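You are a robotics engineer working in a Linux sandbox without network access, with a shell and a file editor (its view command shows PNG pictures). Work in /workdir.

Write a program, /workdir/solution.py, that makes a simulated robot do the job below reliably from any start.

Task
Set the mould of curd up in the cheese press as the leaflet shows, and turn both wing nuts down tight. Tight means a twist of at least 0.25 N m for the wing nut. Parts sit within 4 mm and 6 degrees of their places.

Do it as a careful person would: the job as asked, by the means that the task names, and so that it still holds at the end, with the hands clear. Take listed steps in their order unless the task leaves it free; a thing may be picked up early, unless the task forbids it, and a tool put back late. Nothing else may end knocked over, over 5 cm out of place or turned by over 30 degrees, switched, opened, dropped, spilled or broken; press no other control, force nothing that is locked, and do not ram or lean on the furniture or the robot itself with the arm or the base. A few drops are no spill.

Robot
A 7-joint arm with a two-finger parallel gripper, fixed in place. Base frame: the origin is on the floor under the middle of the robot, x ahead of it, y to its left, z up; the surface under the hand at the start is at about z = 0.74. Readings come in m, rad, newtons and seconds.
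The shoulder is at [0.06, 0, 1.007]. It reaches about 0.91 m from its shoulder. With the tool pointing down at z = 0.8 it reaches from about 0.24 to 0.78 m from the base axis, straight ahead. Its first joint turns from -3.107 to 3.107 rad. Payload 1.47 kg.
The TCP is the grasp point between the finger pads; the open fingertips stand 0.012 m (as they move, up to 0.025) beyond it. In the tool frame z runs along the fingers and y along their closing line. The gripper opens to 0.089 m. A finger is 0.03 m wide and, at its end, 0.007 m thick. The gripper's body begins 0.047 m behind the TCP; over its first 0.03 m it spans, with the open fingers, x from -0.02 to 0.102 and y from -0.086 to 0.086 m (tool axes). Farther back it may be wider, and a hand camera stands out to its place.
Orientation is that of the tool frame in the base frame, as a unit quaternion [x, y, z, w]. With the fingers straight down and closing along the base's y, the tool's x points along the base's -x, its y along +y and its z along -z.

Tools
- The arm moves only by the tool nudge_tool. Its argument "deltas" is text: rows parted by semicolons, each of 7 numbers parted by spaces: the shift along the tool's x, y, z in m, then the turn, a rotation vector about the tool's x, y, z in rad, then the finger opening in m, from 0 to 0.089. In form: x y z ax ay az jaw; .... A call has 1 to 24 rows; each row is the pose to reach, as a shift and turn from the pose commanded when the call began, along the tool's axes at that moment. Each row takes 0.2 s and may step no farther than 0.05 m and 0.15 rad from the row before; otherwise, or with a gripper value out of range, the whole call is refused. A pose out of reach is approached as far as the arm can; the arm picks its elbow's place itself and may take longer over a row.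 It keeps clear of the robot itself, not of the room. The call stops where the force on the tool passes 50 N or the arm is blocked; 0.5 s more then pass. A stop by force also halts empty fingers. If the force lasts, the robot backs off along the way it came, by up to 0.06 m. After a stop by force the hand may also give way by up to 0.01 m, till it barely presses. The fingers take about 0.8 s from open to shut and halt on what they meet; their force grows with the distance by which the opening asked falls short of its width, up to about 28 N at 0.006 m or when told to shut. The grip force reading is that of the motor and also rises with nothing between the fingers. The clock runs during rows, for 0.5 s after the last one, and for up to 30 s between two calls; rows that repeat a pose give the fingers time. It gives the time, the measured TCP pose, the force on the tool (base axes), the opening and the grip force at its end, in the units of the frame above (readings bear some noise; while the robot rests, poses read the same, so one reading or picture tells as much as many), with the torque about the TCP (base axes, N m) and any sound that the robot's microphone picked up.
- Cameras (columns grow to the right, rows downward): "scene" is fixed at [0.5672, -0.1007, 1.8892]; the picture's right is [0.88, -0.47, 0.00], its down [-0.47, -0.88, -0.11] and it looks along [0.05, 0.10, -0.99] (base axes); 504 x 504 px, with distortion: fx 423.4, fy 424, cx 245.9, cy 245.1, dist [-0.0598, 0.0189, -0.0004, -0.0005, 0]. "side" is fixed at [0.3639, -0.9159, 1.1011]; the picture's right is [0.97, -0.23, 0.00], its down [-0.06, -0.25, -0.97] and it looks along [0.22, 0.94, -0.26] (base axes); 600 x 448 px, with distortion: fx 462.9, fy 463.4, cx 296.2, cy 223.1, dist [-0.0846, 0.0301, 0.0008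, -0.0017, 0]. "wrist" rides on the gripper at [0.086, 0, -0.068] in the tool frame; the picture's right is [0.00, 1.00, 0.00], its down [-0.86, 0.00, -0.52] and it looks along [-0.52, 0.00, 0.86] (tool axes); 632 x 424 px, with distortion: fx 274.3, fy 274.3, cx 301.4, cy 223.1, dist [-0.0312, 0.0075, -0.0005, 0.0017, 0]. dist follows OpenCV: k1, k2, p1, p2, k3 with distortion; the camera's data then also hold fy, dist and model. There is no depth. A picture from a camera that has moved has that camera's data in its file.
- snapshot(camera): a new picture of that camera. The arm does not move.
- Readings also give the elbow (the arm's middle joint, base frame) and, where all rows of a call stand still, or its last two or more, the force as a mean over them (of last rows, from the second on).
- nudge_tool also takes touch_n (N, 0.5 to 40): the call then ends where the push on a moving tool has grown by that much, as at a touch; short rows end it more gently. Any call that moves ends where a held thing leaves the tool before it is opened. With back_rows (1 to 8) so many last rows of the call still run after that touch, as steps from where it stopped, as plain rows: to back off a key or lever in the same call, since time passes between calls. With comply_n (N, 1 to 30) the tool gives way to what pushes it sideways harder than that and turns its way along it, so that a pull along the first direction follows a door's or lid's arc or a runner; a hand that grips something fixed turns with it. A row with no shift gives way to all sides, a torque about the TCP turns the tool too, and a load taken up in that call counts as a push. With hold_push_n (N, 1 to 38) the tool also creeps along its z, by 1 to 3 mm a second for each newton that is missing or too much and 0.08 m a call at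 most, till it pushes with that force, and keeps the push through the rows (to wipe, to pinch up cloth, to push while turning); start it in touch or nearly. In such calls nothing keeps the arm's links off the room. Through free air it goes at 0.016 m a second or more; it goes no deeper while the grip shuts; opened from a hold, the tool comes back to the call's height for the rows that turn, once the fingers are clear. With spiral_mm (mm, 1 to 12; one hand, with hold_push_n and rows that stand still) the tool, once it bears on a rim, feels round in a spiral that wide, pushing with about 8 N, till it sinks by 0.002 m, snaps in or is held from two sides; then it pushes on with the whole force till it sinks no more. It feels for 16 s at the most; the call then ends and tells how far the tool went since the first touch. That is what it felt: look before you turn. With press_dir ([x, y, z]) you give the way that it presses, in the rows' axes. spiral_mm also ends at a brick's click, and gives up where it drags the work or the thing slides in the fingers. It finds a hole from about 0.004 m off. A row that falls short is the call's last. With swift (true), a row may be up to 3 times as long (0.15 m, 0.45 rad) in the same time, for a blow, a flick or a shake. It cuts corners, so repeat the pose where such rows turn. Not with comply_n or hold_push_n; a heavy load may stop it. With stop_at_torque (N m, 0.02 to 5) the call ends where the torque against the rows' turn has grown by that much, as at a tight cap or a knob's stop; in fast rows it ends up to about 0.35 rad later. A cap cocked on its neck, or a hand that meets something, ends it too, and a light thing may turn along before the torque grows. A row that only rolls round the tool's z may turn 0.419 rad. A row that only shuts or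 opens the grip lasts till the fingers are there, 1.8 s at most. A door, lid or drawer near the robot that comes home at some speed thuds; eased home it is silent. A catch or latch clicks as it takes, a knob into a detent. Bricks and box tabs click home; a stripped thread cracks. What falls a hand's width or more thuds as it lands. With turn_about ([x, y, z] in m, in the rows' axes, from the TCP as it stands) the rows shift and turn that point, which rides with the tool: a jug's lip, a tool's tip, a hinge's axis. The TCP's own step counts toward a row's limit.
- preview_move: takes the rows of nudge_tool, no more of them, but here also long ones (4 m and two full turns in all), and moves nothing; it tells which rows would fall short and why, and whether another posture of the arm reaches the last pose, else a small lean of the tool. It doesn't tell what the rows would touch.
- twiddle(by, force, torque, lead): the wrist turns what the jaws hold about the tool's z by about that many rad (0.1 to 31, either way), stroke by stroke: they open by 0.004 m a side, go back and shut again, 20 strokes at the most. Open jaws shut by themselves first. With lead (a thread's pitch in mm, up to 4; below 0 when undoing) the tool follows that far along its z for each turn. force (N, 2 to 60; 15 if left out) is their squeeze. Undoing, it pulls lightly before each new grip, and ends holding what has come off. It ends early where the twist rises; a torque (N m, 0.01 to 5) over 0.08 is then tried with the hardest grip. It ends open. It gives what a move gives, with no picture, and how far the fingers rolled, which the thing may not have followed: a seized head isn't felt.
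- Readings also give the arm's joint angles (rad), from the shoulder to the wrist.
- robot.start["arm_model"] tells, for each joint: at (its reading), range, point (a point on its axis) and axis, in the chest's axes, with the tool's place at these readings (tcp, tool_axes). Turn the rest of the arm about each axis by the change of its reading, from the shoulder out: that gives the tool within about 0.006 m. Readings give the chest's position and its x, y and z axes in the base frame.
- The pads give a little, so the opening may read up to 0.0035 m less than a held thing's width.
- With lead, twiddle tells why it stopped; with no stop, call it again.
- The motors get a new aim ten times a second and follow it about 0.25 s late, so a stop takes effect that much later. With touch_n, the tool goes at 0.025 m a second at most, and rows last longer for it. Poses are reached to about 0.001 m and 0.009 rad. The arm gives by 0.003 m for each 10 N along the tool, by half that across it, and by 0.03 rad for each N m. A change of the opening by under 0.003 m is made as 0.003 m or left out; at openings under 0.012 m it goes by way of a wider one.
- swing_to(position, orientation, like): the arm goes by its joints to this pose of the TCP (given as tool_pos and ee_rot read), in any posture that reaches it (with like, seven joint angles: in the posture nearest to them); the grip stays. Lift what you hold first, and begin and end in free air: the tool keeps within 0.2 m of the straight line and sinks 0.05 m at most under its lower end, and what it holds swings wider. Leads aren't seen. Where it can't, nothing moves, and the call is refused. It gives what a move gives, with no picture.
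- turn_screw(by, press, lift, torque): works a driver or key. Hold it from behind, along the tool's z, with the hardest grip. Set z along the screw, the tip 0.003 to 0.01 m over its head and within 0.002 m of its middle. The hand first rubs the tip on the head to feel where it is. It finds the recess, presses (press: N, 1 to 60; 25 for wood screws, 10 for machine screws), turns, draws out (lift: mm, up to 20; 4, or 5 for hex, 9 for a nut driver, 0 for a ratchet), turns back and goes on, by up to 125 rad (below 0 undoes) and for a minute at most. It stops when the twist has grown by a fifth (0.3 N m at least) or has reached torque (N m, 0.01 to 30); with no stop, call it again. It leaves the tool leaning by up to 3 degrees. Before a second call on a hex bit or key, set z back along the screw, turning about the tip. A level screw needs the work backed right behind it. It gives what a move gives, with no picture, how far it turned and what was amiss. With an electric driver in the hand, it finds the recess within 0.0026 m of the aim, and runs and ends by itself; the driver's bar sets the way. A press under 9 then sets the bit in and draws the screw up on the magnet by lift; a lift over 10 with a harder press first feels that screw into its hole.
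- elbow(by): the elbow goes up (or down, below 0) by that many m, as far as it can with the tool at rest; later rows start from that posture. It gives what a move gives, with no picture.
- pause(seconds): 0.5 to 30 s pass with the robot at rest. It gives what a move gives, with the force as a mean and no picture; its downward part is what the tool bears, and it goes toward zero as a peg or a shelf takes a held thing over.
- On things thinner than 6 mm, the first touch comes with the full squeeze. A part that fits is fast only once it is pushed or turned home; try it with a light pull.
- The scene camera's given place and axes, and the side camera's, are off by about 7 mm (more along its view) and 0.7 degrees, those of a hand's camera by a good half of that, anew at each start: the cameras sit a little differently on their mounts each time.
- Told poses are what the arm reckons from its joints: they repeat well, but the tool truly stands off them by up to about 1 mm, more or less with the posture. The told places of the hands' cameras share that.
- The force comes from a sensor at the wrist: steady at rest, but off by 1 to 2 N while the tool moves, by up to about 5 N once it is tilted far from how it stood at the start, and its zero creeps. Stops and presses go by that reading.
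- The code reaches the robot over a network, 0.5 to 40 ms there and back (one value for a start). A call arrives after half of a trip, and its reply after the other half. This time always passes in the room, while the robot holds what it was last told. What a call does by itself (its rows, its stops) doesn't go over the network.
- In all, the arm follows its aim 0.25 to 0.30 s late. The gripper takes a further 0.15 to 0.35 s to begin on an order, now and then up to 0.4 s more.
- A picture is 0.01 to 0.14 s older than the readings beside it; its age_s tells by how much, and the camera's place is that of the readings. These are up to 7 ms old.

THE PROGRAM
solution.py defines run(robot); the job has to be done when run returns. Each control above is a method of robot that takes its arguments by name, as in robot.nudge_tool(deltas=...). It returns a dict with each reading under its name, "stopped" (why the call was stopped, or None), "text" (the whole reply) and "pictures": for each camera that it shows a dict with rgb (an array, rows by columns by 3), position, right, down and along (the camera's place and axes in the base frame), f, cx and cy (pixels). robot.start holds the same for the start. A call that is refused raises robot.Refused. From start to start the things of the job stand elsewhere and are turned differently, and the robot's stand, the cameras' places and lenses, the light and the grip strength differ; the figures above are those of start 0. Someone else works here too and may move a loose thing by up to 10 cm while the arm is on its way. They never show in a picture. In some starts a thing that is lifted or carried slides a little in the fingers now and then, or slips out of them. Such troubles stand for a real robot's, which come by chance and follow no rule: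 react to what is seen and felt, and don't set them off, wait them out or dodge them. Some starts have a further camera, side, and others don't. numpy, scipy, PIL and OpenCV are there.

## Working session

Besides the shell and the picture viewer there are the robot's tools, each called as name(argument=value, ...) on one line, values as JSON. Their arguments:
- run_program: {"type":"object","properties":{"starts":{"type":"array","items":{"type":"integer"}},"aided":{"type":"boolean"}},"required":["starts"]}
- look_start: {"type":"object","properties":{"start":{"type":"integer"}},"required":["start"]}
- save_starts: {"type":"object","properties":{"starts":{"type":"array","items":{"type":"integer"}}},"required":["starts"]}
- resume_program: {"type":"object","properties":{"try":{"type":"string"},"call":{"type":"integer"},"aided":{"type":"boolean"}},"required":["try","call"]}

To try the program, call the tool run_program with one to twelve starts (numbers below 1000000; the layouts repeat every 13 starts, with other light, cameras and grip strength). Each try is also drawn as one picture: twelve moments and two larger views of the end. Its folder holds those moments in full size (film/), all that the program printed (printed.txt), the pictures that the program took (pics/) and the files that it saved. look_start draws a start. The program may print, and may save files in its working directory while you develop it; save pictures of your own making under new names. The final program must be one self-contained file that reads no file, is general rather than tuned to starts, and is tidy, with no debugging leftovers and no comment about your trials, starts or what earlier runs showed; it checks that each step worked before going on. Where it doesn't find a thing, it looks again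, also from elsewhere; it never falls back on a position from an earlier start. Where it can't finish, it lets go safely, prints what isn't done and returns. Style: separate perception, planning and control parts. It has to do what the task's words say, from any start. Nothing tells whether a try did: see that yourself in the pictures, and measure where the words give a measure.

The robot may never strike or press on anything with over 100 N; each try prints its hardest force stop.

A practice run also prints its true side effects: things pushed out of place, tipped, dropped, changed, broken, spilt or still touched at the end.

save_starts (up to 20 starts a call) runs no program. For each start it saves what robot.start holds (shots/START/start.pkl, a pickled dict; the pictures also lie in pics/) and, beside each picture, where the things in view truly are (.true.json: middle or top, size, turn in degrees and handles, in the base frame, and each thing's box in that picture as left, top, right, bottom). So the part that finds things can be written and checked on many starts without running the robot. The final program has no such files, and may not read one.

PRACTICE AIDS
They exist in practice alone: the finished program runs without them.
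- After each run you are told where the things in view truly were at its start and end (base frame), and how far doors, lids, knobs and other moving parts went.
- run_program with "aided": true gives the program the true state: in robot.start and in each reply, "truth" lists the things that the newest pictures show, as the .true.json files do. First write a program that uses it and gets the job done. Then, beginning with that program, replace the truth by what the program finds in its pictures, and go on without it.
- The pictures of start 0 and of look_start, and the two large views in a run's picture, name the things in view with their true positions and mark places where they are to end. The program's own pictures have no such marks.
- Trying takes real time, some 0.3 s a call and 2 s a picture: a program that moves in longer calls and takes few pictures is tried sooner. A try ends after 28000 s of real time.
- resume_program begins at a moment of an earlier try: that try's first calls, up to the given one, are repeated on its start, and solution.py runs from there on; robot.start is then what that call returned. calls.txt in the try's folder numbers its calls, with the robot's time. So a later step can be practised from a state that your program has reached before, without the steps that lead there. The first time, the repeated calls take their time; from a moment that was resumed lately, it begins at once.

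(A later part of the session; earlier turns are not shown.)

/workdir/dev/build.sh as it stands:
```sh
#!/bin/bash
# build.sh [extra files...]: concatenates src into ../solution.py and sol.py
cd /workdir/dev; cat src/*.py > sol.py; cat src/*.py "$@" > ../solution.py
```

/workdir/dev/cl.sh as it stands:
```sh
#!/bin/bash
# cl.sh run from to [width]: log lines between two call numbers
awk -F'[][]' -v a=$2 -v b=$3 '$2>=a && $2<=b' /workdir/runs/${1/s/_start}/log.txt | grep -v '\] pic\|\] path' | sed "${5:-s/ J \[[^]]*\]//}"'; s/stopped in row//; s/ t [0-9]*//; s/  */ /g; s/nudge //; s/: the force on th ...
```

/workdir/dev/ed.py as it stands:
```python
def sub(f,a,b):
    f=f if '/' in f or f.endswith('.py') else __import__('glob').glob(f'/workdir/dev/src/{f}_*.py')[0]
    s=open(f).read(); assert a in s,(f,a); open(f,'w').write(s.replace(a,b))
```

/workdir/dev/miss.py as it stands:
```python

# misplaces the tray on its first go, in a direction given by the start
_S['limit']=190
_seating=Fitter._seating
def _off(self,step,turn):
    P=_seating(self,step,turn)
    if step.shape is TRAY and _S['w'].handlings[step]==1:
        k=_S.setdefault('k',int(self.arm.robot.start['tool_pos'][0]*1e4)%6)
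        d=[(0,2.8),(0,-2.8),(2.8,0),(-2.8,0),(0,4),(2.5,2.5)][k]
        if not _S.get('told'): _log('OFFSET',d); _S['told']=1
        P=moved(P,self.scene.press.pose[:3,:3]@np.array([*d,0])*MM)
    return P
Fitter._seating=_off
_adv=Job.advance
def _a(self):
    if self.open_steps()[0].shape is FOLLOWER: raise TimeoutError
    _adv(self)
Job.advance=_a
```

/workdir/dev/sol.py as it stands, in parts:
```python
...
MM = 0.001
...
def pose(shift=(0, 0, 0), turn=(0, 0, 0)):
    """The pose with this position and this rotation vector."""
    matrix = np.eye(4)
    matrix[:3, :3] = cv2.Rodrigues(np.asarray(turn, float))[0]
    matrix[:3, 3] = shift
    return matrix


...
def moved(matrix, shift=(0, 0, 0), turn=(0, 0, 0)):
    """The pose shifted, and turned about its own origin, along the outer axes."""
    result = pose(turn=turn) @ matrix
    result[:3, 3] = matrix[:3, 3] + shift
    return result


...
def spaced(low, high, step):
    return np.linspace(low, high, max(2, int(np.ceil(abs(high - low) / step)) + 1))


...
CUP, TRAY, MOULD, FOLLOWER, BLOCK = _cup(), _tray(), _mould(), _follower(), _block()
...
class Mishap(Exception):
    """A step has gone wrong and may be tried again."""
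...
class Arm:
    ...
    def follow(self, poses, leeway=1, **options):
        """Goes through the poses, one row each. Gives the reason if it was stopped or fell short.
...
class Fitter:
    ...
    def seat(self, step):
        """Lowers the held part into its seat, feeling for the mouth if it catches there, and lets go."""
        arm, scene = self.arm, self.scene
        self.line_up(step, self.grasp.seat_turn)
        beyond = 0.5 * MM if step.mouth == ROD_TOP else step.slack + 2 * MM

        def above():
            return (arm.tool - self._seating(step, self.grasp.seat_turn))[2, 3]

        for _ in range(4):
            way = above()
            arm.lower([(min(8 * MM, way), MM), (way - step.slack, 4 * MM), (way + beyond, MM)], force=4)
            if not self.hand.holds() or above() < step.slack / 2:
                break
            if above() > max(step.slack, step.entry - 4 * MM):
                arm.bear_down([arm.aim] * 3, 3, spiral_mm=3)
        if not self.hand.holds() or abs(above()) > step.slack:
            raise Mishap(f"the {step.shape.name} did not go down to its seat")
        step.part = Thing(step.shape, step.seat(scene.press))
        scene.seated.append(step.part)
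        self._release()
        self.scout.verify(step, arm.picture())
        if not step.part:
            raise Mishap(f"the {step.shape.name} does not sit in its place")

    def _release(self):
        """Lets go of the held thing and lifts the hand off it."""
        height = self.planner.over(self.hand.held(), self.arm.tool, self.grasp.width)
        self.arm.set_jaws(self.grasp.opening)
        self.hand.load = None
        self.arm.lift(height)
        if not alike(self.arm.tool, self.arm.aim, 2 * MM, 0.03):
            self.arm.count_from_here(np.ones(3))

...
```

run_program(starts=[47,48,49,50,51,52], aided=true)

```text
start 47: the program ran to its end; ended at 260 s after 190 calls; force stops 0; side effects: none; picture: runs/032_start47/film.png
truly, at the start (base frame, m): cheese press base middle [0.591, -0.042, 0.864], turned -101.0 degrees; whey cup middle [0.428, 0.111, 0.757], turned -70.0 degrees; whey tray middle [0.814, 0.101, 0.749], turned -135.0 degrees; cheese mould middle [0.72, 0.27, 0.776], turned -95.0 degrees; mould follower middle [0.659, 0.15, 0.758], turned -98.0 degrees; pusher block middle [0.494, 0.368, 0.764], turned -129.0 degrees; press bar middle [0.377, -0.165, 0.748], turned -70.0 degrees; press spring middle [0.651, -0.241, 0.768], turned -101.0 degrees; thrust washer middle [0.605, -0.258, 0.752], turned -101.0 degrees; press bar middle [0.477, -0.302, 0.748], turned -105.0 degrees; press spring middle [0.641, -0.295, 0.768], turned -101.0 degrees; thrust washer middle [0.594, -0.317, 0.752], turned -101.0 degrees; wing nut middle [0.628, -0.38, 0.761], turned -101.0 degrees; wing nut middle [0.577, -0.405, 0.761], turned -101.0 degrees
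truly, at the end (base frame, m): cheese press base middle [0.591, -0.042, 0.864], turned -101.0 degrees; whey cup middle [0.534, -0.03, 0.772], turned -97.0 degrees; whey tray middle [0.609, -0.045, 0.803], turned -100.0 degrees; cheese mould middle [0.72, 0.27, 0.776], turned -95.0 degrees; mould follower middle [0.659, 0.15, 0.758], turned -98.0 degrees; pusher block middle [0.494, 0.368, 0.764], turned -129.0 degrees; press bar middle [0.377, -0.165, 0.748], turned -70.0 degrees; press spring middle [0.651, -0.241, 0.768], turned -101.0 degrees; thrust washer middle [0.605, -0.258, 0.752], turned -101.0 degrees; press bar middle [0.477, -0.302, 0.748], turned -105.0 degrees; press spring middle [0.641, -0.295, 0.768], turned -101.0 degrees; thrust washer middle [0.594, -0.317, 0.752], turned -101.0 degrees; wing nut middle [0.628, -0.38, 0.761], turned -101.0 degrees; wing nut middle [0.577, -0.405, 0.761], turned -101.0 degrees; peg board middle [0.617, -0.321, 0.752], turned -101.0 degrees
Trying again: the whey tray does not sit in its place.
Trying again: the whey tray does not sit in its place.
Trying again: the whey tray does not sit in its place.
Trying again: the whey tray does not sit in its place.
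Trying again: the whey tray does not sit in its place.
EXC TimeoutError()

start 48: the program ran to its end; ended at 178 s after 112 calls; force stops 0; side effects: none; picture: runs/032_start48/film.png
truly, at the start (base frame, m): cheese press base middle [0.646, 0.079, 0.864], turned -85.0 degrees; whey cup middle [0.509, 0.227, 0.757], turned -77.0 degrees; whey tray middle [0.702, 0.282, 0.749], turned -72.0 degrees; cheese mould middle [0.643, 0.434, 0.776], turned -102.0 degrees; mould follower middle [0.456, 0.382, 0.758], turned -115.0 degrees; pusher block middle [0.487, 0.494, 0.764], turned -49.0 degrees; press bar middle [0.503, -0.183, 0.748], turned -101.0 degrees; press spring middle [0.718, -0.108, 0.768], turned -96.0 degrees; thrust washer middle [0.674, -0.129, 0.752], turned -96.0 degrees; press bar middle [0.589, -0.171, 0.748], turned -86.0 degrees; press spring middle [0.712, -0.163, 0.768], turned -96.0 degrees; thrust washer middle [0.667, -0.188, 0.752], turned -96.0 degrees; wing nut middle [0.707, -0.248, 0.761], turned -96.0 degrees; wing nut middle [0.658, -0.278, 0.761], turned -96.0 degrees
truly, at the end (base frame, m): cheese press base middle [0.646, 0.079, 0.864], turned -85.0 degrees; whey cup middle [0.589, 0.074, 0.772], turned -101.0 degrees; whey tray middle [0.664, 0.081, 0.801], turned -85.0 degrees; cheese mould middle [0.678, 0.082, 0.832], turned -112.0 degrees; mould follower middle [0.456, 0.382, 0.758], turned -115.0 degrees; pusher block middle [0.487, 0.494, 0.764], turned -49.0 degrees; press bar middle [0.503, -0.183, 0.748], turned -101.0 degrees; press spring middle [0.718, -0.108, 0.768], turned -96.0 degrees; thrust washer middle [0.674, -0.129, 0.752], turned -96.0 degrees; press bar middle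 [0.589, -0.171, 0.748], turned -86.0 degrees; press spring middle [0.712, -0.163, 0.768], turned -96.0 degrees; thrust washer middle [0.667, -0.188, 0.752], turned -96.0 degrees; wing nut middle [0.707, -0.248, 0.761], turned -96.0 degrees; wing nut middle [0.658, -0.278, 0.761], turned -96.0 degrees; peg board middle [0.691, -0.191, 0.752], turned -96.0 degrees; leaflet middle [0.904, -0.194, 0.873], turned -85.0 degrees
Trying again: the whey tray does not sit in its place.
Not done, since : follower not seated, pusher block not seated, press bar not seated, spring not seated, spring not seated, press bar not seated, washer not seated, washer not seated, wing nut not seated, wing nut not seated, wing nuts not tight.

start 49: the program ran to its end; ended at 155 s after 89 calls; force stops 0; side effects: none; picture: runs/032_start49/film.png
truly, at the start (base frame, m): cheese press base middle [0.631, -0.013, 0.864], turned -113.0 degrees; whey cup middle [0.576, 0.173, 0.757], turned -117.0 degrees; whey tray middle [0.723, 0.188, 0.749], turned -89.0 degrees; cheese mould middle [0.804, 0.322, 0.776], turned -119.0 degrees; mould follower middle [0.594, 0.291, 0.758], turned -77.0 degrees; pusher block middle [0.649, 0.393, 0.764], turned -96.0 degrees; press bar middle [0.419, -0.154, 0.748], turned -118.0 degrees; press spring middle [0.689, -0.243, 0.768], turned -101.0 degrees; thrust washer middle [0.643, -0.26, 0.752], turned -101.0 degrees; press bar middle [0.509, -0.285, 0.748], turned -105.0 degrees; press spring middle [0.678, -0.297, 0.768], turned -101.0 degrees; thrust washer middle [0.631, -0.318, 0.752], turned -101.0 degrees; wing nut middle [0.665, -0.381, 0.761], turned -101.0 degrees; wing nut middle [0.614, -0.407, 0.761], turned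 -101.0 degrees; peg board middle [0.654, -0.323, 0.752], turned -101.0 degrees
truly, at the end (base frame, m): cheese press base middle [0.631, -0.013, 0.864], turned -113.0 degrees; whey cup middle [0.579, 0.011, 0.772], turned -155.0 degrees; whey tray middle [0.647, -0.02, 0.801], turned -112.0 degrees; cheese mould middle [0.659, -0.024, 0.832], turned -171.0 degrees; mould follower middle [0.594, 0.291, 0.758], turned -77.0 degrees; pusher block middle [0.649, 0.393, 0.764], turned -96.0 degrees; press bar middle [0.419, -0.154, 0.748], turned -118.0 degrees; press spring middle [0.689, -0.243, 0.768], turned -101.0 degrees; thrust washer middle [0.643, -0.26, 0.752], turned -101.0 degrees; press bar middle [0.509, -0.285, 0.748], turned -105.0 degrees; press spring middle [0.678, -0.297, 0.768], turned -101.0 degrees; thrust washer middle [0.631, -0.318, 0.752], turned -101.0 degrees; wing nut middle [0.665, -0.381, 0.761], turned -101.0 degrees; wing nut middle [0.614, -0.407, 0.761], turned -101.0 degrees; peg board middle [0.654, -0.323, 0.752], turned -101.0 degrees; leaflet middle [0.87, -0.404, 0.873], turned -95.0 degrees
Not done, since : follower not seated, pusher block not seated, press bar not seated, spring not seated, spring not seated, press bar not seated, washer not seated, washer not seated, wing nut not seated, wing nut not seated, wing nuts not tight.

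start 50: the program ran to its end; ended at 212 s after 147 calls; force stops 0; side effects: none; picture: runs/032_start50/film.png
truly, at the start (base frame, m): cheese press base middle [0.644, -0.03, 0.864], turned -112.0 degrees; whey cup middle [0.492, 0.111, 0.757], turned -73.0 degrees; whey tray middle [0.728, 0.178, 0.749], turned -87.0 degrees; cheese mould middle [0.736, 0.314, 0.776], turned -111.0 degrees; mould follower middle [0.559, 0.257, 0.758], turned -96.0 degrees; pusher block middle [0.528, 0.354, 0.764], turned -103.0 degrees; press bar middle [0.452, -0.282, 0.748], turned -80.0 degrees; press spring middle [0.653, -0.224, 0.768], turned -86.0 degrees; thrust washer middle [0.612, -0.252, 0.752], turned -86.0 degrees; press bar middle [0.54, -0.269, 0.748], turned -98.0 degrees; press spring middle [0.657, -0.279, 0.768], turned -86.0 degrees; thrust washer middle [0.617, -0.312, 0.752], turned -86.0 degrees; wing nut middle [0.667, -0.363, 0.761], turned -86.0 degrees; wing nut middle [0.625, -0.401, 0.761], turned -86.0 degrees
truly, at the end (base frame, m): cheese press base middle [0.644, -0.03, 0.864], turned -112.0 degrees; whey cup middle [0.591, -0.008, 0.772], turned -111.0 degrees; whey tray middle [0.66, -0.037, 0.801], turned -113.0 degrees; cheese mould middle [0.672, -0.042, 0.832], turned -178.0 degrees; mould follower middle [0.559, 0.257, 0.758], turned -96.0 degrees; pusher block middle [0.528, 0.354, 0.764], turned -103.0 degrees; press bar middle [0.452, -0.282, 0.748], turned -80.0 degrees; press spring middle [0.653, -0.224, 0.768], turned -86.0 degrees; thrust washer middle [0.612, -0.252, 0.752], turned -86.0 degrees; press bar middle [0.54, -0.269, 0.748], turned -98.0 degrees; press spring middle [0.657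, -0.279, 0.768], turned -86.0 degrees; thrust washer middle [0.617, -0.312, 0.752], turned -86.0 degrees; wing nut middle [0.667, -0.363, 0.761], turned -86.0 degrees; wing nut middle [0.625, -0.401, 0.761], turned -86.0 degrees; peg board middle [0.641, -0.31, 0.752], turned -86.0 degrees; leaflet middle [0.845, -0.384, 0.873], turned -98.0 degrees
Trying again: the whey tray does not sit in its place.
Trying again: the whey tray does not sit in its place.
Not done, since : follower not seated, pusher block not seated, press bar not seated, spring not seated, spring not seated, press bar not seated, washer not seated, washer not seated, wing nut not seated, wing nut not seated, wing nuts not tight.

start 51: the program ran to its end; ended at 156 s after 89 calls; force stops 0; side effects: none; picture: runs/032_start51/film.png
truly, at the start (base frame, m): cheese press base middle [0.671, -0.095, 0.864], turned -105.0 degrees; whey cup middle [0.586, 0.087, 0.757], turned -139.0 degrees; whey tray middle [0.772, 0.094, 0.749], turned -111.0 degrees; cheese mould middle [0.73, 0.244, 0.776], turned -121.0 degrees; mould follower middle [0.475, 0.155, 0.758], turned -99.0 degrees; pusher block middle [0.617, 0.312, 0.764], turned -121.0 degrees; press bar middle [0.339, -0.242, 0.748], turned -105.0 degrees; press spring middle [0.689, -0.33, 0.768], turned -126.0 degrees; thrust washer middle [0.64, -0.325, 0.752], turned -126.0 degrees; press bar middle [0.458, -0.35, 0.748], turned -132.0 degrees; press spring middle [0.656, -0.374, 0.768], turned -126.0 degrees; thrust washer middle [0.605, -0.373, 0.752], turned -126.0 degrees; wing nut middle [0.609, -0.445, 0.761], turned -126.0 degrees; wing nut middle [0.552, -0.447, 0.761], turned -126.0 degrees
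truly, at the end (base frame, m): cheese press base middle [0.671, -0.095, 0.864], turned -105.0 degrees; whey cup middle [0.616, -0.08, 0.772], turned -168.0 degrees; whey tray middle [0.688, -0.101, 0.801], turned -105.0 degrees; cheese mould middle [0.701, -0.103, 0.832], turned 180.0 degrees; mould follower middle [0.475, 0.155, 0.758], turned -99.0 degrees; pusher block middle [0.617, 0.312, 0.764], turned -121.0 degrees; press bar middle [0.339, -0.242, 0.748], turned -105.0 degrees; press spring middle [0.689, -0.33, 0.768], turned -126.0 degrees; thrust washer middle [0.64, -0.325, 0.752], turned -126.0 degrees; press bar middle [0.458, -0.35, 0.748], turned -132.0 degrees; press spring middle [0.656, -0.374, 0.768], turned -126.0 degrees; thrust washer middle [0.605, -0.373, 0.752], turned -126.0 degrees; wing nut middle [0.609, -0.445, 0.761], turned -126.0 degrees; wing nut middle [0.552, -0.447, 0.761], turned -126.0 degrees; peg board middle [0.624, -0.388, 0.752], turned -126.0 degrees; leaflet middle [0.817, -0.49, 0.873], turned -104.0 degrees
Not done, since : follower not seated, pusher block not seated, press bar not seated, spring not seated, spring not seated, press bar not seated, washer not seated, washer not seated, wing nut not seated, wing nut not seated, wing nuts not tight.

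start 52: the program ran to its end; ended at 151 s after 84 calls; force stops 0; side effects: none; picture: runs/032_start52/film.png
truly, at the start (base frame, m): cheese press base middle [0.616, 0.015, 0.864], turned -98.0 degrees; whey cup middle [0.548, 0.225, 0.757], turned -103.0 degrees; whey tray middle [0.714, 0.239, 0.749], turned -101.0 degrees; cheese mould middle [0.688, 0.389, 0.776], turned -111.0 degrees; mould follower middle [0.425, 0.182, 0.758], turned -125.0 degrees; pusher block middle [0.446, 0.338, 0.764], turned -102.0 degrees; press bar middle [0.464, -0.247, 0.748], turned -113.0 degrees; press spring middle [0.697, -0.174, 0.768], turned -82.0 degrees; thrust washer middle [0.659, -0.205, 0.752], turned -82.0 degrees; press bar middle [0.569, -0.237, 0.748], turned -82.0 degrees; press spring middle [0.705, -0.229, 0.768], turned -82.0 degrees; thrust washer middle [0.667, -0.265, 0.752], turned -82.0 degrees; wing nut middle [0.721, -0.312, 0.761], turned -82.0 degrees; wing nut middle [0.681, -0.353, 0.761], turned -82.0 degrees; peg board middle [0.691, -0.261, 0.752], turned -82.0 degrees
truly, at the end (base frame, m): cheese press base middle [0.616, 0.015, 0.864], turned -98.0 degrees; whey cup middle [0.559, 0.023, 0.772], turned -142.0 degrees; whey tray middle [0.631, 0.012, 0.801], turned -98.0 degrees; cheese mould middle [0.645, 0.009, 0.832], turned -180.0 degrees; mould follower middle [0.425, 0.182, 0.758], turned -125.0 degrees; pusher block middle [0.446, 0.338, 0.764], turned -102.0 degrees; press bar middle [0.464, -0.247, 0.748], turned -113.0 degrees; press spring middle [0.697, -0.174, 0.768], turned -82.0 degrees; thrust washer middle [0.659, -0.205, 0.752], turned -82.0 degrees; press bar middle [0.569,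 -0.237, 0.748], turned -82.0 degrees; press spring middle [0.705, -0.229, 0.768], turned -82.0 degrees; thrust washer middle [0.667, -0.265, 0.752], turned -82.0 degrees; wing nut middle [0.721, -0.312, 0.761], turned -82.0 degrees; wing nut middle [0.681, -0.353, 0.761], turned -82.0 degrees; peg board middle [0.691, -0.261, 0.752], turned -82.0 degrees; leaflet middle [0.897, -0.245, 0.873], turned -92.0 degrees
Not done, since : follower not seated, pusher block not seated, press bar not seated, spring not seated, spring not seated, press bar not seated, washer not seated, washer not seated, wing nut not seated, wing nut not seated, wing nuts not tight.
```

```bash
cd /workdir/dev && ./build.sh; for d in ../runs/032_*; do echo $d; grep -h "OFFSET\|MISHAP\|CHECK_SEAT\|spira=\|seated whey tray\|seated mould\|follow_press\|FAIL\|SLID" $d/log.txt | sed 's/ J \[[^]]*\]//; s/  */ /g' | cut -c1-130; done
```

```text
../runs/032_start47
[51] OFFSET (0, 2.8)
[69] follow_press 0.44 0.22 d [ 0.1 -0.4 0. ] -0.01 err[ 0.6 -0.2 -0.3] yaw -0.0
[69] CHECK_SEAT whey tray False
[69] MISHAP the whey tray does not sit in its place 
[98] follow_press 0.09 0.39 d [ 0. -0.1 0. ] 0.04 err[ 0.5 -0.2 -0.3] yaw 0.1
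[98] CHECK_SEAT whey tray False
[98] MISHAP the whey tray does not sit in its place 
[131] follow_press 0.39 0.09 d [0. 0.4 0. ] 0.13 err[ 0.5 0.1 -0.3] yaw 0.1
[131] CHECK_SEAT whey tray False
[131] MISHAP the whey tray does not sit in its place 
[155] follow_press 0.21 0.21 d [ 0.1 -0.1 0. ] 0.00 err[ 0.6 0. -0.3] yaw 0.0
[155] CHECK_SEAT whey tray False
[155] MISHAP the whey tray does not sit in its place 
[188] follow_press 0.08 0.21 d [-0. -0.1 0. ] -0.05 err[ 0.5 0.1 -0.3] yaw -0.0
[188] CHECK_SEAT whey tray False
[188] MISHAP the whey tray does not sit in its place 
../runs/032_start48
[45] OFFSET (-2.8, 0)
[47] SLID whey tray [-2.2 -0.5 6. ] [ 0.1 -4.1 -0.1] 0.53 0.34 0.41 0.30 0.31 err[-0.5 0.5 -1.3] yaw 0.5 TILT 4
[65] follow_press 0.17 0.10 d [ 0.1 -0.3 0. ] -0.04 err[ 0.3 0.2 -0.2] yaw 0.4
[65] CHECK_SEAT whey tray False
[65] MISHAP the whey tray does not sit in its place 
[88] seated whey tray [ 0.9 0.7 52. ] r[ 0. 0. -0.5]
[111] seated mould [ 0.5 0.9 56. ] r[0. 0. 0.]
../runs/032_start49
[49] OFFSET (-2.8, 0)
[55] nudge 3 hold_=3 spira=3 -> [589.9 3.3 820.3] F [0.2 0.8 0.6] M [-2. -3. -2.] gap 24.1 t 107 STOP stopped in row 3: it sank an
[59] seated whey tray [ 0.4 -0.4 52. ] r[0. 0. 1.1]
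[88] seated mould [-0.1 0. 56. ] r[0. 0. 0.]
../runs/032_start50
[48] OFFSET (0, 4)
[65] follow_press 0.34 0.20 d [-0.3 0.9 0. ] 0.10 err[0.5 0.2 0.7] yaw -0.5
[65] CHECK_SEAT whey tray False
[65] MISHAP the whey tray does not sit in its place 
[99] follow_press 0.30 0.21 d [-0.4 0.1 0. ] 0.00 err[0.3 0.2 0.7] yaw -0.4
[99] CHECK_SEAT whey tray False
[99] MISHAP the whey tray does not sit in its place 
[123] seated whey tray [ 0.8 0.8 52. ] r[ 0. 0. -0.2]
[146] seated mould [ 0.3 0.1 56. ] r[ 0. 0. -0.]
../runs/032_start51
[52] OFFSET (0, -2.8)
[60] nudge 3 hold_=3 spira=3 -> [629. -85. 821.3] F [0.6 0.8 0.7] M [-15. 14. -2.] gap 24.1 t 112 STOP stopped in row 3: it sank a
[64] seated whey tray [ 1.1 1. 52. ] r[ 0. 0. -0.1]
[88] seated mould [ 0.5 0.6 56. ] r[0. 0. 0.]
../runs/032_start52
[54] OFFSET (2.5, 2.5)
[60] nudge 3 hold_=3 spira=3 -> [570.4 21.3 821. ] F [-0.3 0.9 0.4] M [-5. 2. 1.] gap 23.9 t 112 STOP stopped in row 3: it sank an
[64] seated whey tray [ 1.2 -1.4 52. ] r[0. 0. 0.]
[83] seated mould [ 1.2 -0.4 56. ] r[0. 0. 0.]
```

```bash
cd /workdir/dev && ./cl.sh 032s47 69 125 150; grep -h "seated whey tray" ../runs/0{19,20,22}_*/log.txt | sed 's/.*tray //; s/  */ /g' | tr '\n' ' '
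```

```text
[69] follow_press 0.44 0.22 d [ 0.1 -0.4 0. ] -0.01 err[ 0.6 -0.2 -0.3] yaw -0.0
[69] CHECK_SEAT whey tray False
[69] MISHAP the whey tray does not sit in its place 
[70] 4 touch=20 -> [610.4 19.5 950.5] F [0.2 0.5 0.7] M [-9. 5. -3.] gap 88.8 
[70] ===== whey tray 138
[70] grasp whey tray tilt 15 roll -0.1 bend 0.3 spare 202 0.0s
[71] 1 -> [610.4 19.6 950.5] F [0.2 0.6 0.7] M [-10. 4. -3.] gap 39.6 
[72] 5 -> [551.1 -33.6 873.1] F [0.2 0.6 0.8] M [-9. 6. -4.] gap 39.6 
[73] confirm whey tray 0.76 0.75 d [ 0. -0. 0.] err[-0.7 -0.1 -2. ] yaw -0.6 TILT 3
[74] 3 -> [549.7 -34.4 848.4] F [0.4 0.7 0.7] M [-11. 8. -3.] gap 39.6 
[75] 1 -> [550.2 -33.5 849.3] F [0.3 0.4 0.7] M [-7. 7. -1.] gap 39.6 
[76] 1 -> [550.2 -33.5 849.2] F [0.3 0.5 0.8] M [-8. 7. -2.] gap 39.6 
[77] 11 touch=6 -> [550.4 -33.8 820.8] F [0.3 0.7 1. ] M [-10. 7. -3.] gap 39.6 
[78] 1 -> [550.3 -33.7 821.8] F [0.4 0.7 0.7] M [-11. 7. -4.] gap 39.6 
[79] confirm whey tray 0.59 0.59 d [0.3 0. 0. ] err[-0.3 -0. -2. ] yaw -0.8 TILT 3
[80] 1 -> [550.1 -33.6 821.8] F [0.2 0.8 0.8] M [-6. 4. -2.] gap 23.9 
[81] confirm whey tray 0.65 0.59 d [0.6 0.5 0. ] err[-0.1 0.5 -2. ] yaw -0.0 TILT 3
[82] 6 touch=15 -> [549.9 -33.4 850.3] F [ 0.2 0.6 -0.6] M [-8. 13. -4.] gap 23.9 
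[83] 1 -> [547.6 -34.8 850.6] F [ 0.4 0.5 -0.6] M [-7. 17. -4.] gap 23.9 
[84] in_hand whey tray [0. 0. 0.] [ 0. 0. -0.] 0.34 0.25 0.19 0.23 0.08 err[-0.5 0.4 -2. ] yaw -0.0 TILT 3
[84] confirm_press 0.59 0.59 d [0. 0.1 0. ] -0.02 err[ 0.7 -0. -0.3] yaw -0.0
[85] 5 touch=6 -> [547. -34. 829.] F [ 0.1 0.8 -0.1] M [-10. 15. -4.] gap 23.9 
[86] 1 -> [548.6 -34.4 829.1] F [ 0.1 0.8 -0.3] M [-10. 11. -3.] gap 23.9 
[87] 1 -> [547.4 -34.1 829. ] F [ 0.1 0.6 -0.4] M [-7. 12. -3.] gap 23.9 
[88] 14 touch=4 -> [547.5 -34.1 821.9] F [0. 0.6 1.5] M [-4. 11. -2.] gap 23.9 STOP 12 touch
[89] 1 -> [547.5 -34.1 821.9] F [0.1 0.6 1. ] M [-9. 5. -4.] gap 39.6 
[90] 4 -> [547.6 -34.4 874.2] F [0.1 0.8 0.7] M [-13. 5. -4.] gap 39.6 
[91] confirm_press 0.47 0.52 d [-0.2 0.1 0. ] 0.04 err[ 0.5 0. -0.3] yaw 0.0
[91] confirm whey tray 0.74 0.75 d [ 0.3 -0.4 0. ] err[ 0.4 0.3 -2. ] yaw 0.3 TILT 3
[92] 11 -> [ 598.6 -112.3 950.1] F [0. 0.4 0.8] M [-6. 2. -2.] gap 39.6 
[93] 1 -> [ 598.7 -112.1 950.2] F [-0.1 0.3 0.8] M [-5. 0. -1.] gap 88.8 
[95] 7 -> [514.6 -38.9 891. ] F [0.1 0.7 0.7] M [-11. 5. -3.] gap 88.8 
[97] 6 -> [610. 18.8 931.4] F [0. 0.7 0.5] M [-12. 1. -3.] gap 88.8 
[98] follow_press 0.09 0.39 d [ 0. -0.1 0. ] 0.04 err[ 0.5 -0.2 -0.3] yaw 0.1
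[98] CHECK_SEAT whey tray False
[98] MISHAP the whey tray does not sit in its place 
[99] 4 touch=20 -> [609.4 18.3 951.3] F [-0.2 0.7 0.4] M [-11. 0. -3.] gap 88.8 
[99] ===== whey tray 165
[99] grasp whey tray tilt 15 roll -0.1 bend 0.3 spare 200 0.1s
[100] 1 -> [609.8 17.8 951.1] F [0.1 0.5 0.5] M [-9. 3. -3.] gap 40.0 
[101] 5 -> [548.3 -34.8 873.7] F [0.1 0.8 0.7] M [-12. 3. -4.] gap 40.0 
[102] confirm whey tray 0.76 0.76 d [0. 0. 0.] err[ 0.6 0.4 -2. ] yaw 0.3 TILT 3
[103] 3 -> [548.5 -34.4 849.1] F [-0.1 0.7 1. ] M [-11. 2. -3.] gap 40.0 
[104] 1 -> [548.4 -34.5 849. ] F [-0.1 0.6 1. ] M [-10. 2. -3.] gap 40.0 
[105] 1 -> [548.4 -34.5 849. ] F [0. 0.8 0.8] M [-12. 3. -4.] gap 40.0 
[106] 1 -> [548.4 -34.4 849.1] F [0.2 0.5 0.6] M [-9. 4. -4.] gap 40.0 
[107] 11 touch=6 -> [548.6 -34.4 821.2] F [0.1 0.5 0.9] M [-8. 5. -2.] gap 40.0 
[108] 1 -> [548.3 -34.3 821.2] F [0. 0.5 1. ] M [-8. 5. -3.] gap 40.0 
[109] 1 -> [548.5 -34.3 821.3] F [0. 0.4 1. ] M [-8. 5. -2.] gap 40.0 
[110] 1 -> [548.6 -34.2 821.2] F [0. 0.6 0.8] M [-10. 3. -3.] gap 40.0 
[111] confirm whey tray 0.60 0.61 d [-0.2 -0. 0. ] err[ 0.4 0.5 -2. ] yaw 0.0 TILT 3
[112] 1 -> [548.6 -34.2 821.2] F [-0.1 0.5 1. ] M [-8. -4. -4.] gap 23.9 
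[113] confirm whey tray 0.68 0.66 d [-0.3 -0. 0. ] err[ 0.4 -0.4 -2. ] yaw -0.5 TILT 3
[114] 6 touch=15 -> [548.3 -33.8 849.8] F [-0.1 0.7 -0.5] M [-11. 10. -3.] gap 23.9 
[115] 1 -> [547.7 -34.7 850.1] F [ 0.1 0.6 -0.4] M [-8. 15. -3.] gap 23.9 
[116] in_hand whey tray [0. 0. 0.] [-0. 0. -0.] 0.16 0.24 0.23 0.33 0.26 err[ 0.5 0.6 -2.3] yaw -1.0 TILT 2
[116] confirm_press 0.64 0.82 d [-0.1 -0.4 0. ] -0.13 err[ 0.5 -0.5 -0.3] yaw -0.1
[117] 5 touch=6 -> [548.2 -34.1 828.2] F [ 0. 0.5 -0.5] M [-7. 13. -2.] gap 23.9 
[118] 1 -> [547.5 -35.2 827.7] F [ 0.2 0.7 -0.3] M [-10. 17. -4.] gap 23.9 
[119] 1 -> [548.8 -35. 828.2] F [ 0.4 0.5 -0.5] M [-8. 16. -4.] gap 23.9 
[120] 1 -> [548.8 -35.1 828. ] F [ 0.1 0.7 -0.4] M [-9. 13. -3.] gap 23.9 
[121] 13 touch=4 -> [548.6 -34.8 821.3] F [-0.5 0.3 1.3] M [-4. 13. -2.] gap 23.9 STOP 11 touch
[122] 1 -> [548.6 -34.8 821.2] F [0. 0.4 0.9] M [-8. 4. -2.] gap 39.6 
[123] 4 -> [549.2 -34.5 874.4] F [0. 0.5 0.6] M [-9. 3. -4.] gap 39.6 
[124] confirm_press 0.59 0.54 d [-0. 0.2 0. ] 0.02 err[ 0.5 -0.3 -0.3] yaw -0.1
[124] confirm whey tray 0.77 0.76 d [ 0.5 -0.3 0. ] err[ 0.6 0.1 -2. ] yaw -0.5 TILT 3
[125] 11 -> [ 598.7 -112.4 950.6] F [0.1 0.4 0.6] M [-7. 4. -2.] gap 39.6 
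[-0.6 0.4 52. ] r[0. 0. 0.3] [ 0.2 0.2 52. ] r[0. 0. 0.1] [-0. 0.4 52. ] r[ 0. 0. -0.1] [-0.1 0.7 52. ] r[0. 0. 0.1] [-0.1 0.2 52. ] r[0. 0. 0.4] [-0.2 -0.1 52. ] r[0. 0. 0.2] [-0.1 0.7 52. ] r[ 0. 0. -0.] [ 0.1 1. 52. ] r[0. 0. 0.2] [ 0.9 0.3 52. ] r[ 0. 0. -0.1] [ 1.3 -0.6 52. ] r[0. 0. 0.1] [ 0.9 0.1 52. ] r[ 0. 0. -0.1] [-0.3 0.3 52. ] r[ 0. 0. -0.] [-0.6 -0.8 52. ] r[0. 0. 0.6] [ 0. 0. 52.] r[0. 0. 0.3] [-0.1 -0.4 52. ] r[0. 0. 0.1] [ 0.1 -0. 52. ] r[0. 0. 0.] [-0.6 1.1 52. ] r[0. 0. 0.4] [-0.1 -0.5 52. ] r[0. 0. 0.2] [ 0.9 -0.1 52. ] r[ 0. 0. -0.2] [ 1.6 -0.8 52. ] r[ 0. 0. -0.2] [ 1.2 0.2 52. ] r[ 0. 0. -0.2] [ 0.2 -0.7 52. ] r[0. 0. 0.2] [ 1.1 0.1 52. ] r[ 0. 0. -0.1] [-0.4 0.2 52. ] r[0. 0. 0.1] [ 0.3 1.6 52. ] r[0. 0. 0.3] [-1.2 -0.7 52. ] r[0. 0. 0.2] [-0.1 -0.2 52. ] r[ 0. 0. -0.] [ 0. 0.4 52. ] r[0. 0. 0.4] 
```

```bash
cd /workdir/dev && python - <<'EOF'
from ed import sub
sub('60','''            raise Mishap(f"the {step.shape.name} did not go down to its seat")
''','''            raise Mishap(f"the {step.shape.name} did not go down to its seat")
        if step.shape is TRAY:
            self._draw_forward()
''')
sub('60','''    def _release(self):
''','''    def _draw_forward(self):
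        """Draws the held part a little to the press's front, so that its far edge comes off the rim behind."""
        front = -self.scene.press.pose[:3, 1]
        self.arm.follow([moved(self.arm.aim, way * front) for way in spaced(0, 2 * MM, 0.5 * MM)], touch_n=3)

    def _release(self):
''')
EOF
sed -i 's/d=\[(0,2.8).*/d=[(0,2.8),(0,-0.8),(0,2),(0,0),(0,4.5),(0,0)][k]/' miss.py; ./build.sh dbg.py miss.py
```

```text
(no output)
```

run_program(starts=[47,48,50,51], aided=true)

```text
start 47: the program ran to its end; ended at 189 s after 127 calls; force stops 0; side effects: none; picture: runs/033_start47/film.png
truly, at the start (base frame, m): cheese press base middle [0.591, -0.042, 0.864], turned -101.0 degrees; whey cup middle [0.428, 0.111, 0.757], turned -70.0 degrees; whey tray middle [0.814, 0.101, 0.749], turned -135.0 degrees; cheese mould middle [0.72, 0.27, 0.776], turned -95.0 degrees; mould follower middle [0.659, 0.15, 0.758], turned -98.0 degrees; pusher block middle [0.494, 0.368, 0.764], turned -129.0 degrees; press bar middle [0.377, -0.165, 0.748], turned -70.0 degrees; press spring middle [0.651, -0.241, 0.768], turned -101.0 degrees; thrust washer middle [0.605, -0.258, 0.752], turned -101.0 degrees; press bar middle [0.477, -0.302, 0.748], turned -105.0 degrees; press spring middle [0.641, -0.295, 0.768], turned -101.0 degrees; thrust washer middle [0.594, -0.317, 0.752], turned -101.0 degrees; wing nut middle [0.628, -0.38, 0.761], turned -101.0 degrees; wing nut middle [0.577, -0.405, 0.761], turned -101.0 degrees
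truly, at the end (base frame, m): cheese press base middle [0.591, -0.042, 0.864], turned -101.0 degrees; whey cup middle [0.535, -0.031, 0.772], turned -96.0 degrees; whey tray middle [0.606, -0.045, 0.801], turned -101.0 degrees; cheese mould middle [0.62, -0.048, 0.832], turned -91.0 degrees; mould follower middle [0.659, 0.15, 0.758], turned -98.0 degrees; pusher block middle [0.494, 0.368, 0.764], turned -129.0 degrees; press bar middle [0.377, -0.165, 0.748], turned -70.0 degrees; press spring middle [0.651, -0.241, 0.768], turned -101.0 degrees; thrust washer middle [0.605, -0.258, 0.752], turned -101.0 degrees; press bar middle [0.477, -0.302, 0.748], turned -105.0 degrees; press spring middle [0.641, -0.295, 0.768], turned -101.0 degrees; thrust washer middle [0.594, -0.317, 0.752], turned -101.0 degrees; wing nut middle [0.628, -0.38, 0.761], turned -101.0 degrees; wing nut middle [0.577, -0.405, 0.761], turned -101.0 degrees; peg board middle [0.617, -0.321, 0.752], turned -101.0 degrees; leaflet middle [0.82, -0.376, 0.873], turned -95.0 degrees
Trying again: the whey tray does not sit in its place.
Not done, since : follower not seated, pusher block not seated, press bar not seated, spring not seated, spring not seated, press bar not seated, washer not seated, washer not seated, wing nut not seated, wing nut not seated, wing nuts not tight.

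start 48: the program ran to its end; ended at 145 s after 87 calls; force stops 0; side effects: none; picture: runs/033_start48/film.png
truly, at the start (base frame, m): cheese press base middle [0.646, 0.079, 0.864], turned -85.0 degrees; whey cup middle [0.509, 0.227, 0.757], turned -77.0 degrees; whey tray middle [0.702, 0.282, 0.749], turned -72.0 degrees; cheese mould middle [0.643, 0.434, 0.776], turned -102.0 degrees; mould follower middle [0.456, 0.382, 0.758], turned -115.0 degrees; pusher block middle [0.487, 0.494, 0.764], turned -49.0 degrees; press bar middle [0.503, -0.183, 0.748], turned -101.0 degrees; press spring middle [0.718, -0.108, 0.768], turned -96.0 degrees; thrust washer middle [0.674, -0.129, 0.752], turned -96.0 degrees; press bar middle [0.589, -0.171, 0.748], turned -86.0 degrees; press spring middle [0.712, -0.163, 0.768], turned -96.0 degrees; thrust washer middle [0.667, -0.188, 0.752], turned -96.0 degrees; wing nut middle [0.707, -0.248, 0.761], turned -96.0 degrees; wing nut middle [0.658, -0.278, 0.761], turned -96.0 degrees
truly, at the end (base frame, m): cheese press base middle [0.646, 0.079, 0.864], turned -85.0 degrees; whey cup middle [0.589, 0.074, 0.772], turned -100.0 degrees; whey tray middle [0.662, 0.081, 0.801], turned -85.0 degrees; cheese mould middle [0.676, 0.083, 0.832], turned -112.0 degrees; mould follower middle [0.456, 0.382, 0.758], turned -115.0 degrees; pusher block middle [0.487, 0.494, 0.764], turned -49.0 degrees; press bar middle [0.503, -0.183, 0.748], turned -101.0 degrees; press spring middle [0.718, -0.108, 0.768], turned -96.0 degrees; thrust washer middle [0.674, -0.129, 0.752], turned -96.0 degrees; press bar middle [0.589, -0.171, 0.748], turned -86.0 degrees; press spring middle [0.712, -0.163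, 0.768], turned -96.0 degrees; thrust washer middle [0.667, -0.188, 0.752], turned -96.0 degrees; wing nut middle [0.707, -0.248, 0.761], turned -96.0 degrees; wing nut middle [0.658, -0.278, 0.761], turned -96.0 degrees; peg board middle [0.691, -0.191, 0.752], turned -96.0 degrees; leaflet middle [0.904, -0.194, 0.873], turned -85.0 degrees
Not done, since : follower not seated, pusher block not seated, press bar not seated, spring not seated, spring not seated, press bar not seated, washer not seated, washer not seated, wing nut not seated, wing nut not seated, wing nuts not tight.

start 50: the program ran to its end; ended at 168 s after 117 calls; force stops 0; side effects: none; picture: runs/033_start50/film.png
truly, at the start (base frame, m): cheese press base middle [0.644, -0.03, 0.864], turned -112.0 degrees; whey cup middle [0.492, 0.111, 0.757], turned -73.0 degrees; whey tray middle [0.728, 0.178, 0.749], turned -87.0 degrees; cheese mould middle [0.736, 0.314, 0.776], turned -111.0 degrees; mould follower middle [0.559, 0.257, 0.758], turned -96.0 degrees; pusher block middle [0.528, 0.354, 0.764], turned -103.0 degrees; press bar middle [0.452, -0.282, 0.748], turned -80.0 degrees; press spring middle [0.653, -0.224, 0.768], turned -86.0 degrees; thrust washer middle [0.612, -0.252, 0.752], turned -86.0 degrees; press bar middle [0.54, -0.269, 0.748], turned -98.0 degrees; press spring middle [0.657, -0.279, 0.768], turned -86.0 degrees; thrust washer middle [0.617, -0.312, 0.752], turned -86.0 degrees; wing nut middle [0.667, -0.363, 0.761], turned -86.0 degrees; wing nut middle [0.625, -0.401, 0.761], turned -86.0 degrees
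truly, at the end (base frame, m): cheese press base middle [0.644, -0.03, 0.864], turned -112.0 degrees; whey cup middle [0.591, -0.009, 0.772], turned -110.0 degrees; whey tray middle [0.659, -0.036, 0.801], turned -112.0 degrees; cheese mould middle [0.671, -0.042, 0.832], turned -174.0 degrees; mould follower middle [0.559, 0.257, 0.758], turned -96.0 degrees; pusher block middle [0.528, 0.354, 0.764], turned -103.0 degrees; press bar middle [0.452, -0.282, 0.748], turned -80.0 degrees; press spring middle [0.653, -0.224, 0.768], turned -86.0 degrees; thrust washer middle [0.612, -0.252, 0.752], turned -86.0 degrees; press bar middle [0.54, -0.269, 0.748], turned -98.0 degrees; press spring middle [0.657, -0.279, 0.768], turned -86.0 degrees; thrust washer middle [0.617, -0.312, 0.752], turned -86.0 degrees; wing nut middle [0.667, -0.363, 0.761], turned -86.0 degrees; wing nut middle [0.625, -0.401, 0.761], turned -86.0 degrees; peg board middle [0.641, -0.31, 0.752], turned -86.0 degrees; leaflet middle [0.845, -0.384, 0.873], turned -98.0 degrees
Trying again: the whey tray does not sit in its place.
Not done, since : follower not seated, pusher block not seated, press bar not seated, spring not seated, spring not seated, press bar not seated, washer not seated, washer not seated, wing nut not seated, wing nut not seated, wing nuts not tight.

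start 51: the program ran to its end; ended at 147 s after 89 calls; force stops 0; side effects: none; picture: runs/033_start51/film.png
truly, at the start (base frame, m): cheese press base middle [0.671, -0.095, 0.864], turned -105.0 degrees; whey cup middle [0.586, 0.087, 0.757], turned -139.0 degrees; whey tray middle [0.772, 0.094, 0.749], turned -111.0 degrees; cheese mould middle [0.73, 0.244, 0.776], turned -121.0 degrees; mould follower middle [0.475, 0.155, 0.758], turned -99.0 degrees; pusher block middle [0.617, 0.312, 0.764], turned -121.0 degrees; press bar middle [0.339, -0.242, 0.748], turned -105.0 degrees; press spring middle [0.689, -0.33, 0.768], turned -126.0 degrees; thrust washer middle [0.64, -0.325, 0.752], turned -126.0 degrees; press bar middle [0.458, -0.35, 0.748], turned -132.0 degrees; press spring middle [0.656, -0.374, 0.768], turned -126.0 degrees; thrust washer middle [0.605, -0.373, 0.752], turned -126.0 degrees; wing nut middle [0.609, -0.445, 0.761], turned -126.0 degrees; wing nut middle [0.552, -0.447, 0.761], turned -126.0 degrees
truly, at the end (base frame, m): cheese press base middle [0.671, -0.095, 0.864], turned -105.0 degrees; whey cup middle [0.616, -0.081, 0.772], turned -168.0 degrees; whey tray middle [0.687, -0.099, 0.801], turned -105.0 degrees; cheese mould middle [0.7, -0.102, 0.832], turned 180.0 degrees; mould follower middle [0.475, 0.155, 0.758], turned -99.0 degrees; pusher block middle [0.617, 0.312, 0.764], turned -121.0 degrees; press bar middle [0.339, -0.242, 0.748], turned -105.0 degrees; press spring middle [0.689, -0.33, 0.768], turned -126.0 degrees; thrust washer middle [0.64, -0.325, 0.752], turned -126.0 degrees; press bar middle [0.458, -0.35, 0.748], turned -132.0 degrees; press spring middle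 [0.656, -0.374, 0.768], turned -126.0 degrees; thrust washer middle [0.605, -0.373, 0.752], turned -126.0 degrees; wing nut middle [0.609, -0.445, 0.761], turned -126.0 degrees; wing nut middle [0.552, -0.447, 0.761], turned -126.0 degrees; peg board middle [0.624, -0.388, 0.752], turned -126.0 degrees; leaflet middle [0.817, -0.49, 0.873], turned -104.0 degrees
Not done, since : follower not seated, pusher block not seated, press bar not seated, spring not seated, spring not seated, press bar not seated, washer not seated, washer not seated, wing nut not seated, wing nut not seated, wing nuts not tight.
```

```bash
cd /workdir/dev && ./build.sh; for d in ../runs/033_*; do echo $d; grep -h -B1 "touch=3" $d/log.txt | sed 's/ J \[[^]]*\]//; s/  */ /g; s/gap.*t [0-9]*//' | cut -c1-110;  grep -h "OFFSET\|MISHAP\|spira=\|seated whey tray\|seated mould\|FAIL\|SLID" $d/log.txt | sed 's/ J \[[^]]*\]//; s/  */ /g' | cut -c1-110; done
```

```text
../runs/033_start47
[64] nudge 14 touch=4 -> [551.6 -34.3 820.6] F [0.4 0.4 1.3] M [-6. 8. -3.]  STOP stopped in row 13: the force
[65] nudge 5 touch=3 -> [549.4 -33.9 820.8] F [0.3 0.7 0.4] M [-13. -3. -4.]  
--
[96] nudge 13 touch=4 -> [548.3 -35. 821.5] F [0.1 0.7 1.4] M [-10. 14. -3.]  STOP stopped in row 12: the forc
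[97] nudge 5 touch=3 -> [546.2 -34. 821.4] F [0.4 0.5 1.2] M [-10. 16. -5.]  
[56] OFFSET (0, 2.8)
[75] MISHAP the whey tray does not sit in its place 
[100] seated whey tray [ 0.6 -1.1 52. ] r[0. 0. 0.1]
[126] seated mould [ 0.7 -1. 56. ] r[0. 0. 0.]
../runs/033_start48
[58] nudge 14 touch=4 -> [600.2 74.9 821.3] F [-0.2 0. 0.6] M [-3. 8. 0.]  STOP stopped in row 14: the force o
[59] nudge 5 touch=3 -> [598.3 74.8 821.2] F [ 1.7 -0.4 -0.2] M [0. 8. 0.]  
[29] SLID whey cup [-0.8 0. -1.9] [ 0. -0.8 0. ] 0.04 0.06 0.11 0.11 0.11 err[-0.3 -0.4 -0.2]
[51] OFFSET (0, 0)
[53] SLID whey tray [-2.4 -0.8 5.1] [ 0.1 -3.6 -0.1] 0.49 0.35 0.41 0.34 0.36 err[-0.7 0.1 -1.4] yaw 0.5 TILT 
[62] seated whey tray [ 0.2 -1.1 52. ] r[ 0. 0. -0.]
[86] seated mould [-0.8 -0.7 56. ] r[0. 0. 0.]
../runs/033_start50
[55] nudge 13 touch=4 -> [606.6 -14.7 821.9] F [ 0.2 -0.1 1. ] M [-15. -3. -2.]  STOP stopped in row 11: the f
[56] nudge 5 touch=3 -> [604.5 -14.3 821.9] F [0.1 0.4 0.2] M [ 2. -8. 2.]  
--
[84] nudge 14 touch=4 -> [602.5 -13. 822.6] F [0.2 0.1 0.3] M [ 3. 11. -2.]  STOP stopped in row 12: the force
[85] nudge 5 touch=3 -> [601.1 -11.8 822.3] F [ 0. -0.2 0.2] M [ 0. 7. -1.]  
[32] SLID whey cup [-1. -0.2 11.9] [ 0. 0.1 -0. ] 0.57 0.55 0.69 0.69 0.69 err[0.7 0. 0.9]
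[51] OFFSET (0, 4.5)
[53] SLID whey tray [-1.8 0.1 4.3] [-0. -3.4 -0. ] 0.56 0.60 0.44 0.31 0.23 err[ 0.4 -0.2 1.2] yaw -0.4 TILT 4
[66] MISHAP the whey tray does not sit in its place 
[88] seated whey tray [-0. -1.3 52. ] r[0. 0. 0.2]
[106] SLID mould [-7.3 0.3 15.1] [-0.1 0.6 -0. ] 0.34 0.33 0.84 0.84 0.83 err[0.6 0.7 1.4] TILT 1
[116] seated mould [ 0.5 -1.1 56. ] r[ 0. 0. -0.]
../runs/033_start51
[62] nudge 13 touch=4 -> [627.8 -82.9 821. ] F [0.6 0.4 0.2] M [-11. 14. 0.]  STOP stopped in row 11: the forc
[63] nudge 5 touch=3 -> [626.9 -83.2 820.8] F [1.3 0.1 0.1] M [-11. 14. -12.]  STOP stopped in row 5: the forc
[55] OFFSET (0, -0.8)
[66] seated whey tray [-0. -1.2 52. ] r[0. 0. 0.1]
[88] seated mould [-0.5 -0.7 56. ] r[0. 0. 0.]
```

```bash
cd /workdir/dev && awk 'length>112{print FILENAME": "FNR}' src/*.py; cp -r src src_ctx8b; ./build.sh dbg.py; df -h /workdir | tail -1
```

```text
/dev/vda        252G  6.1G   76G   8% /
```

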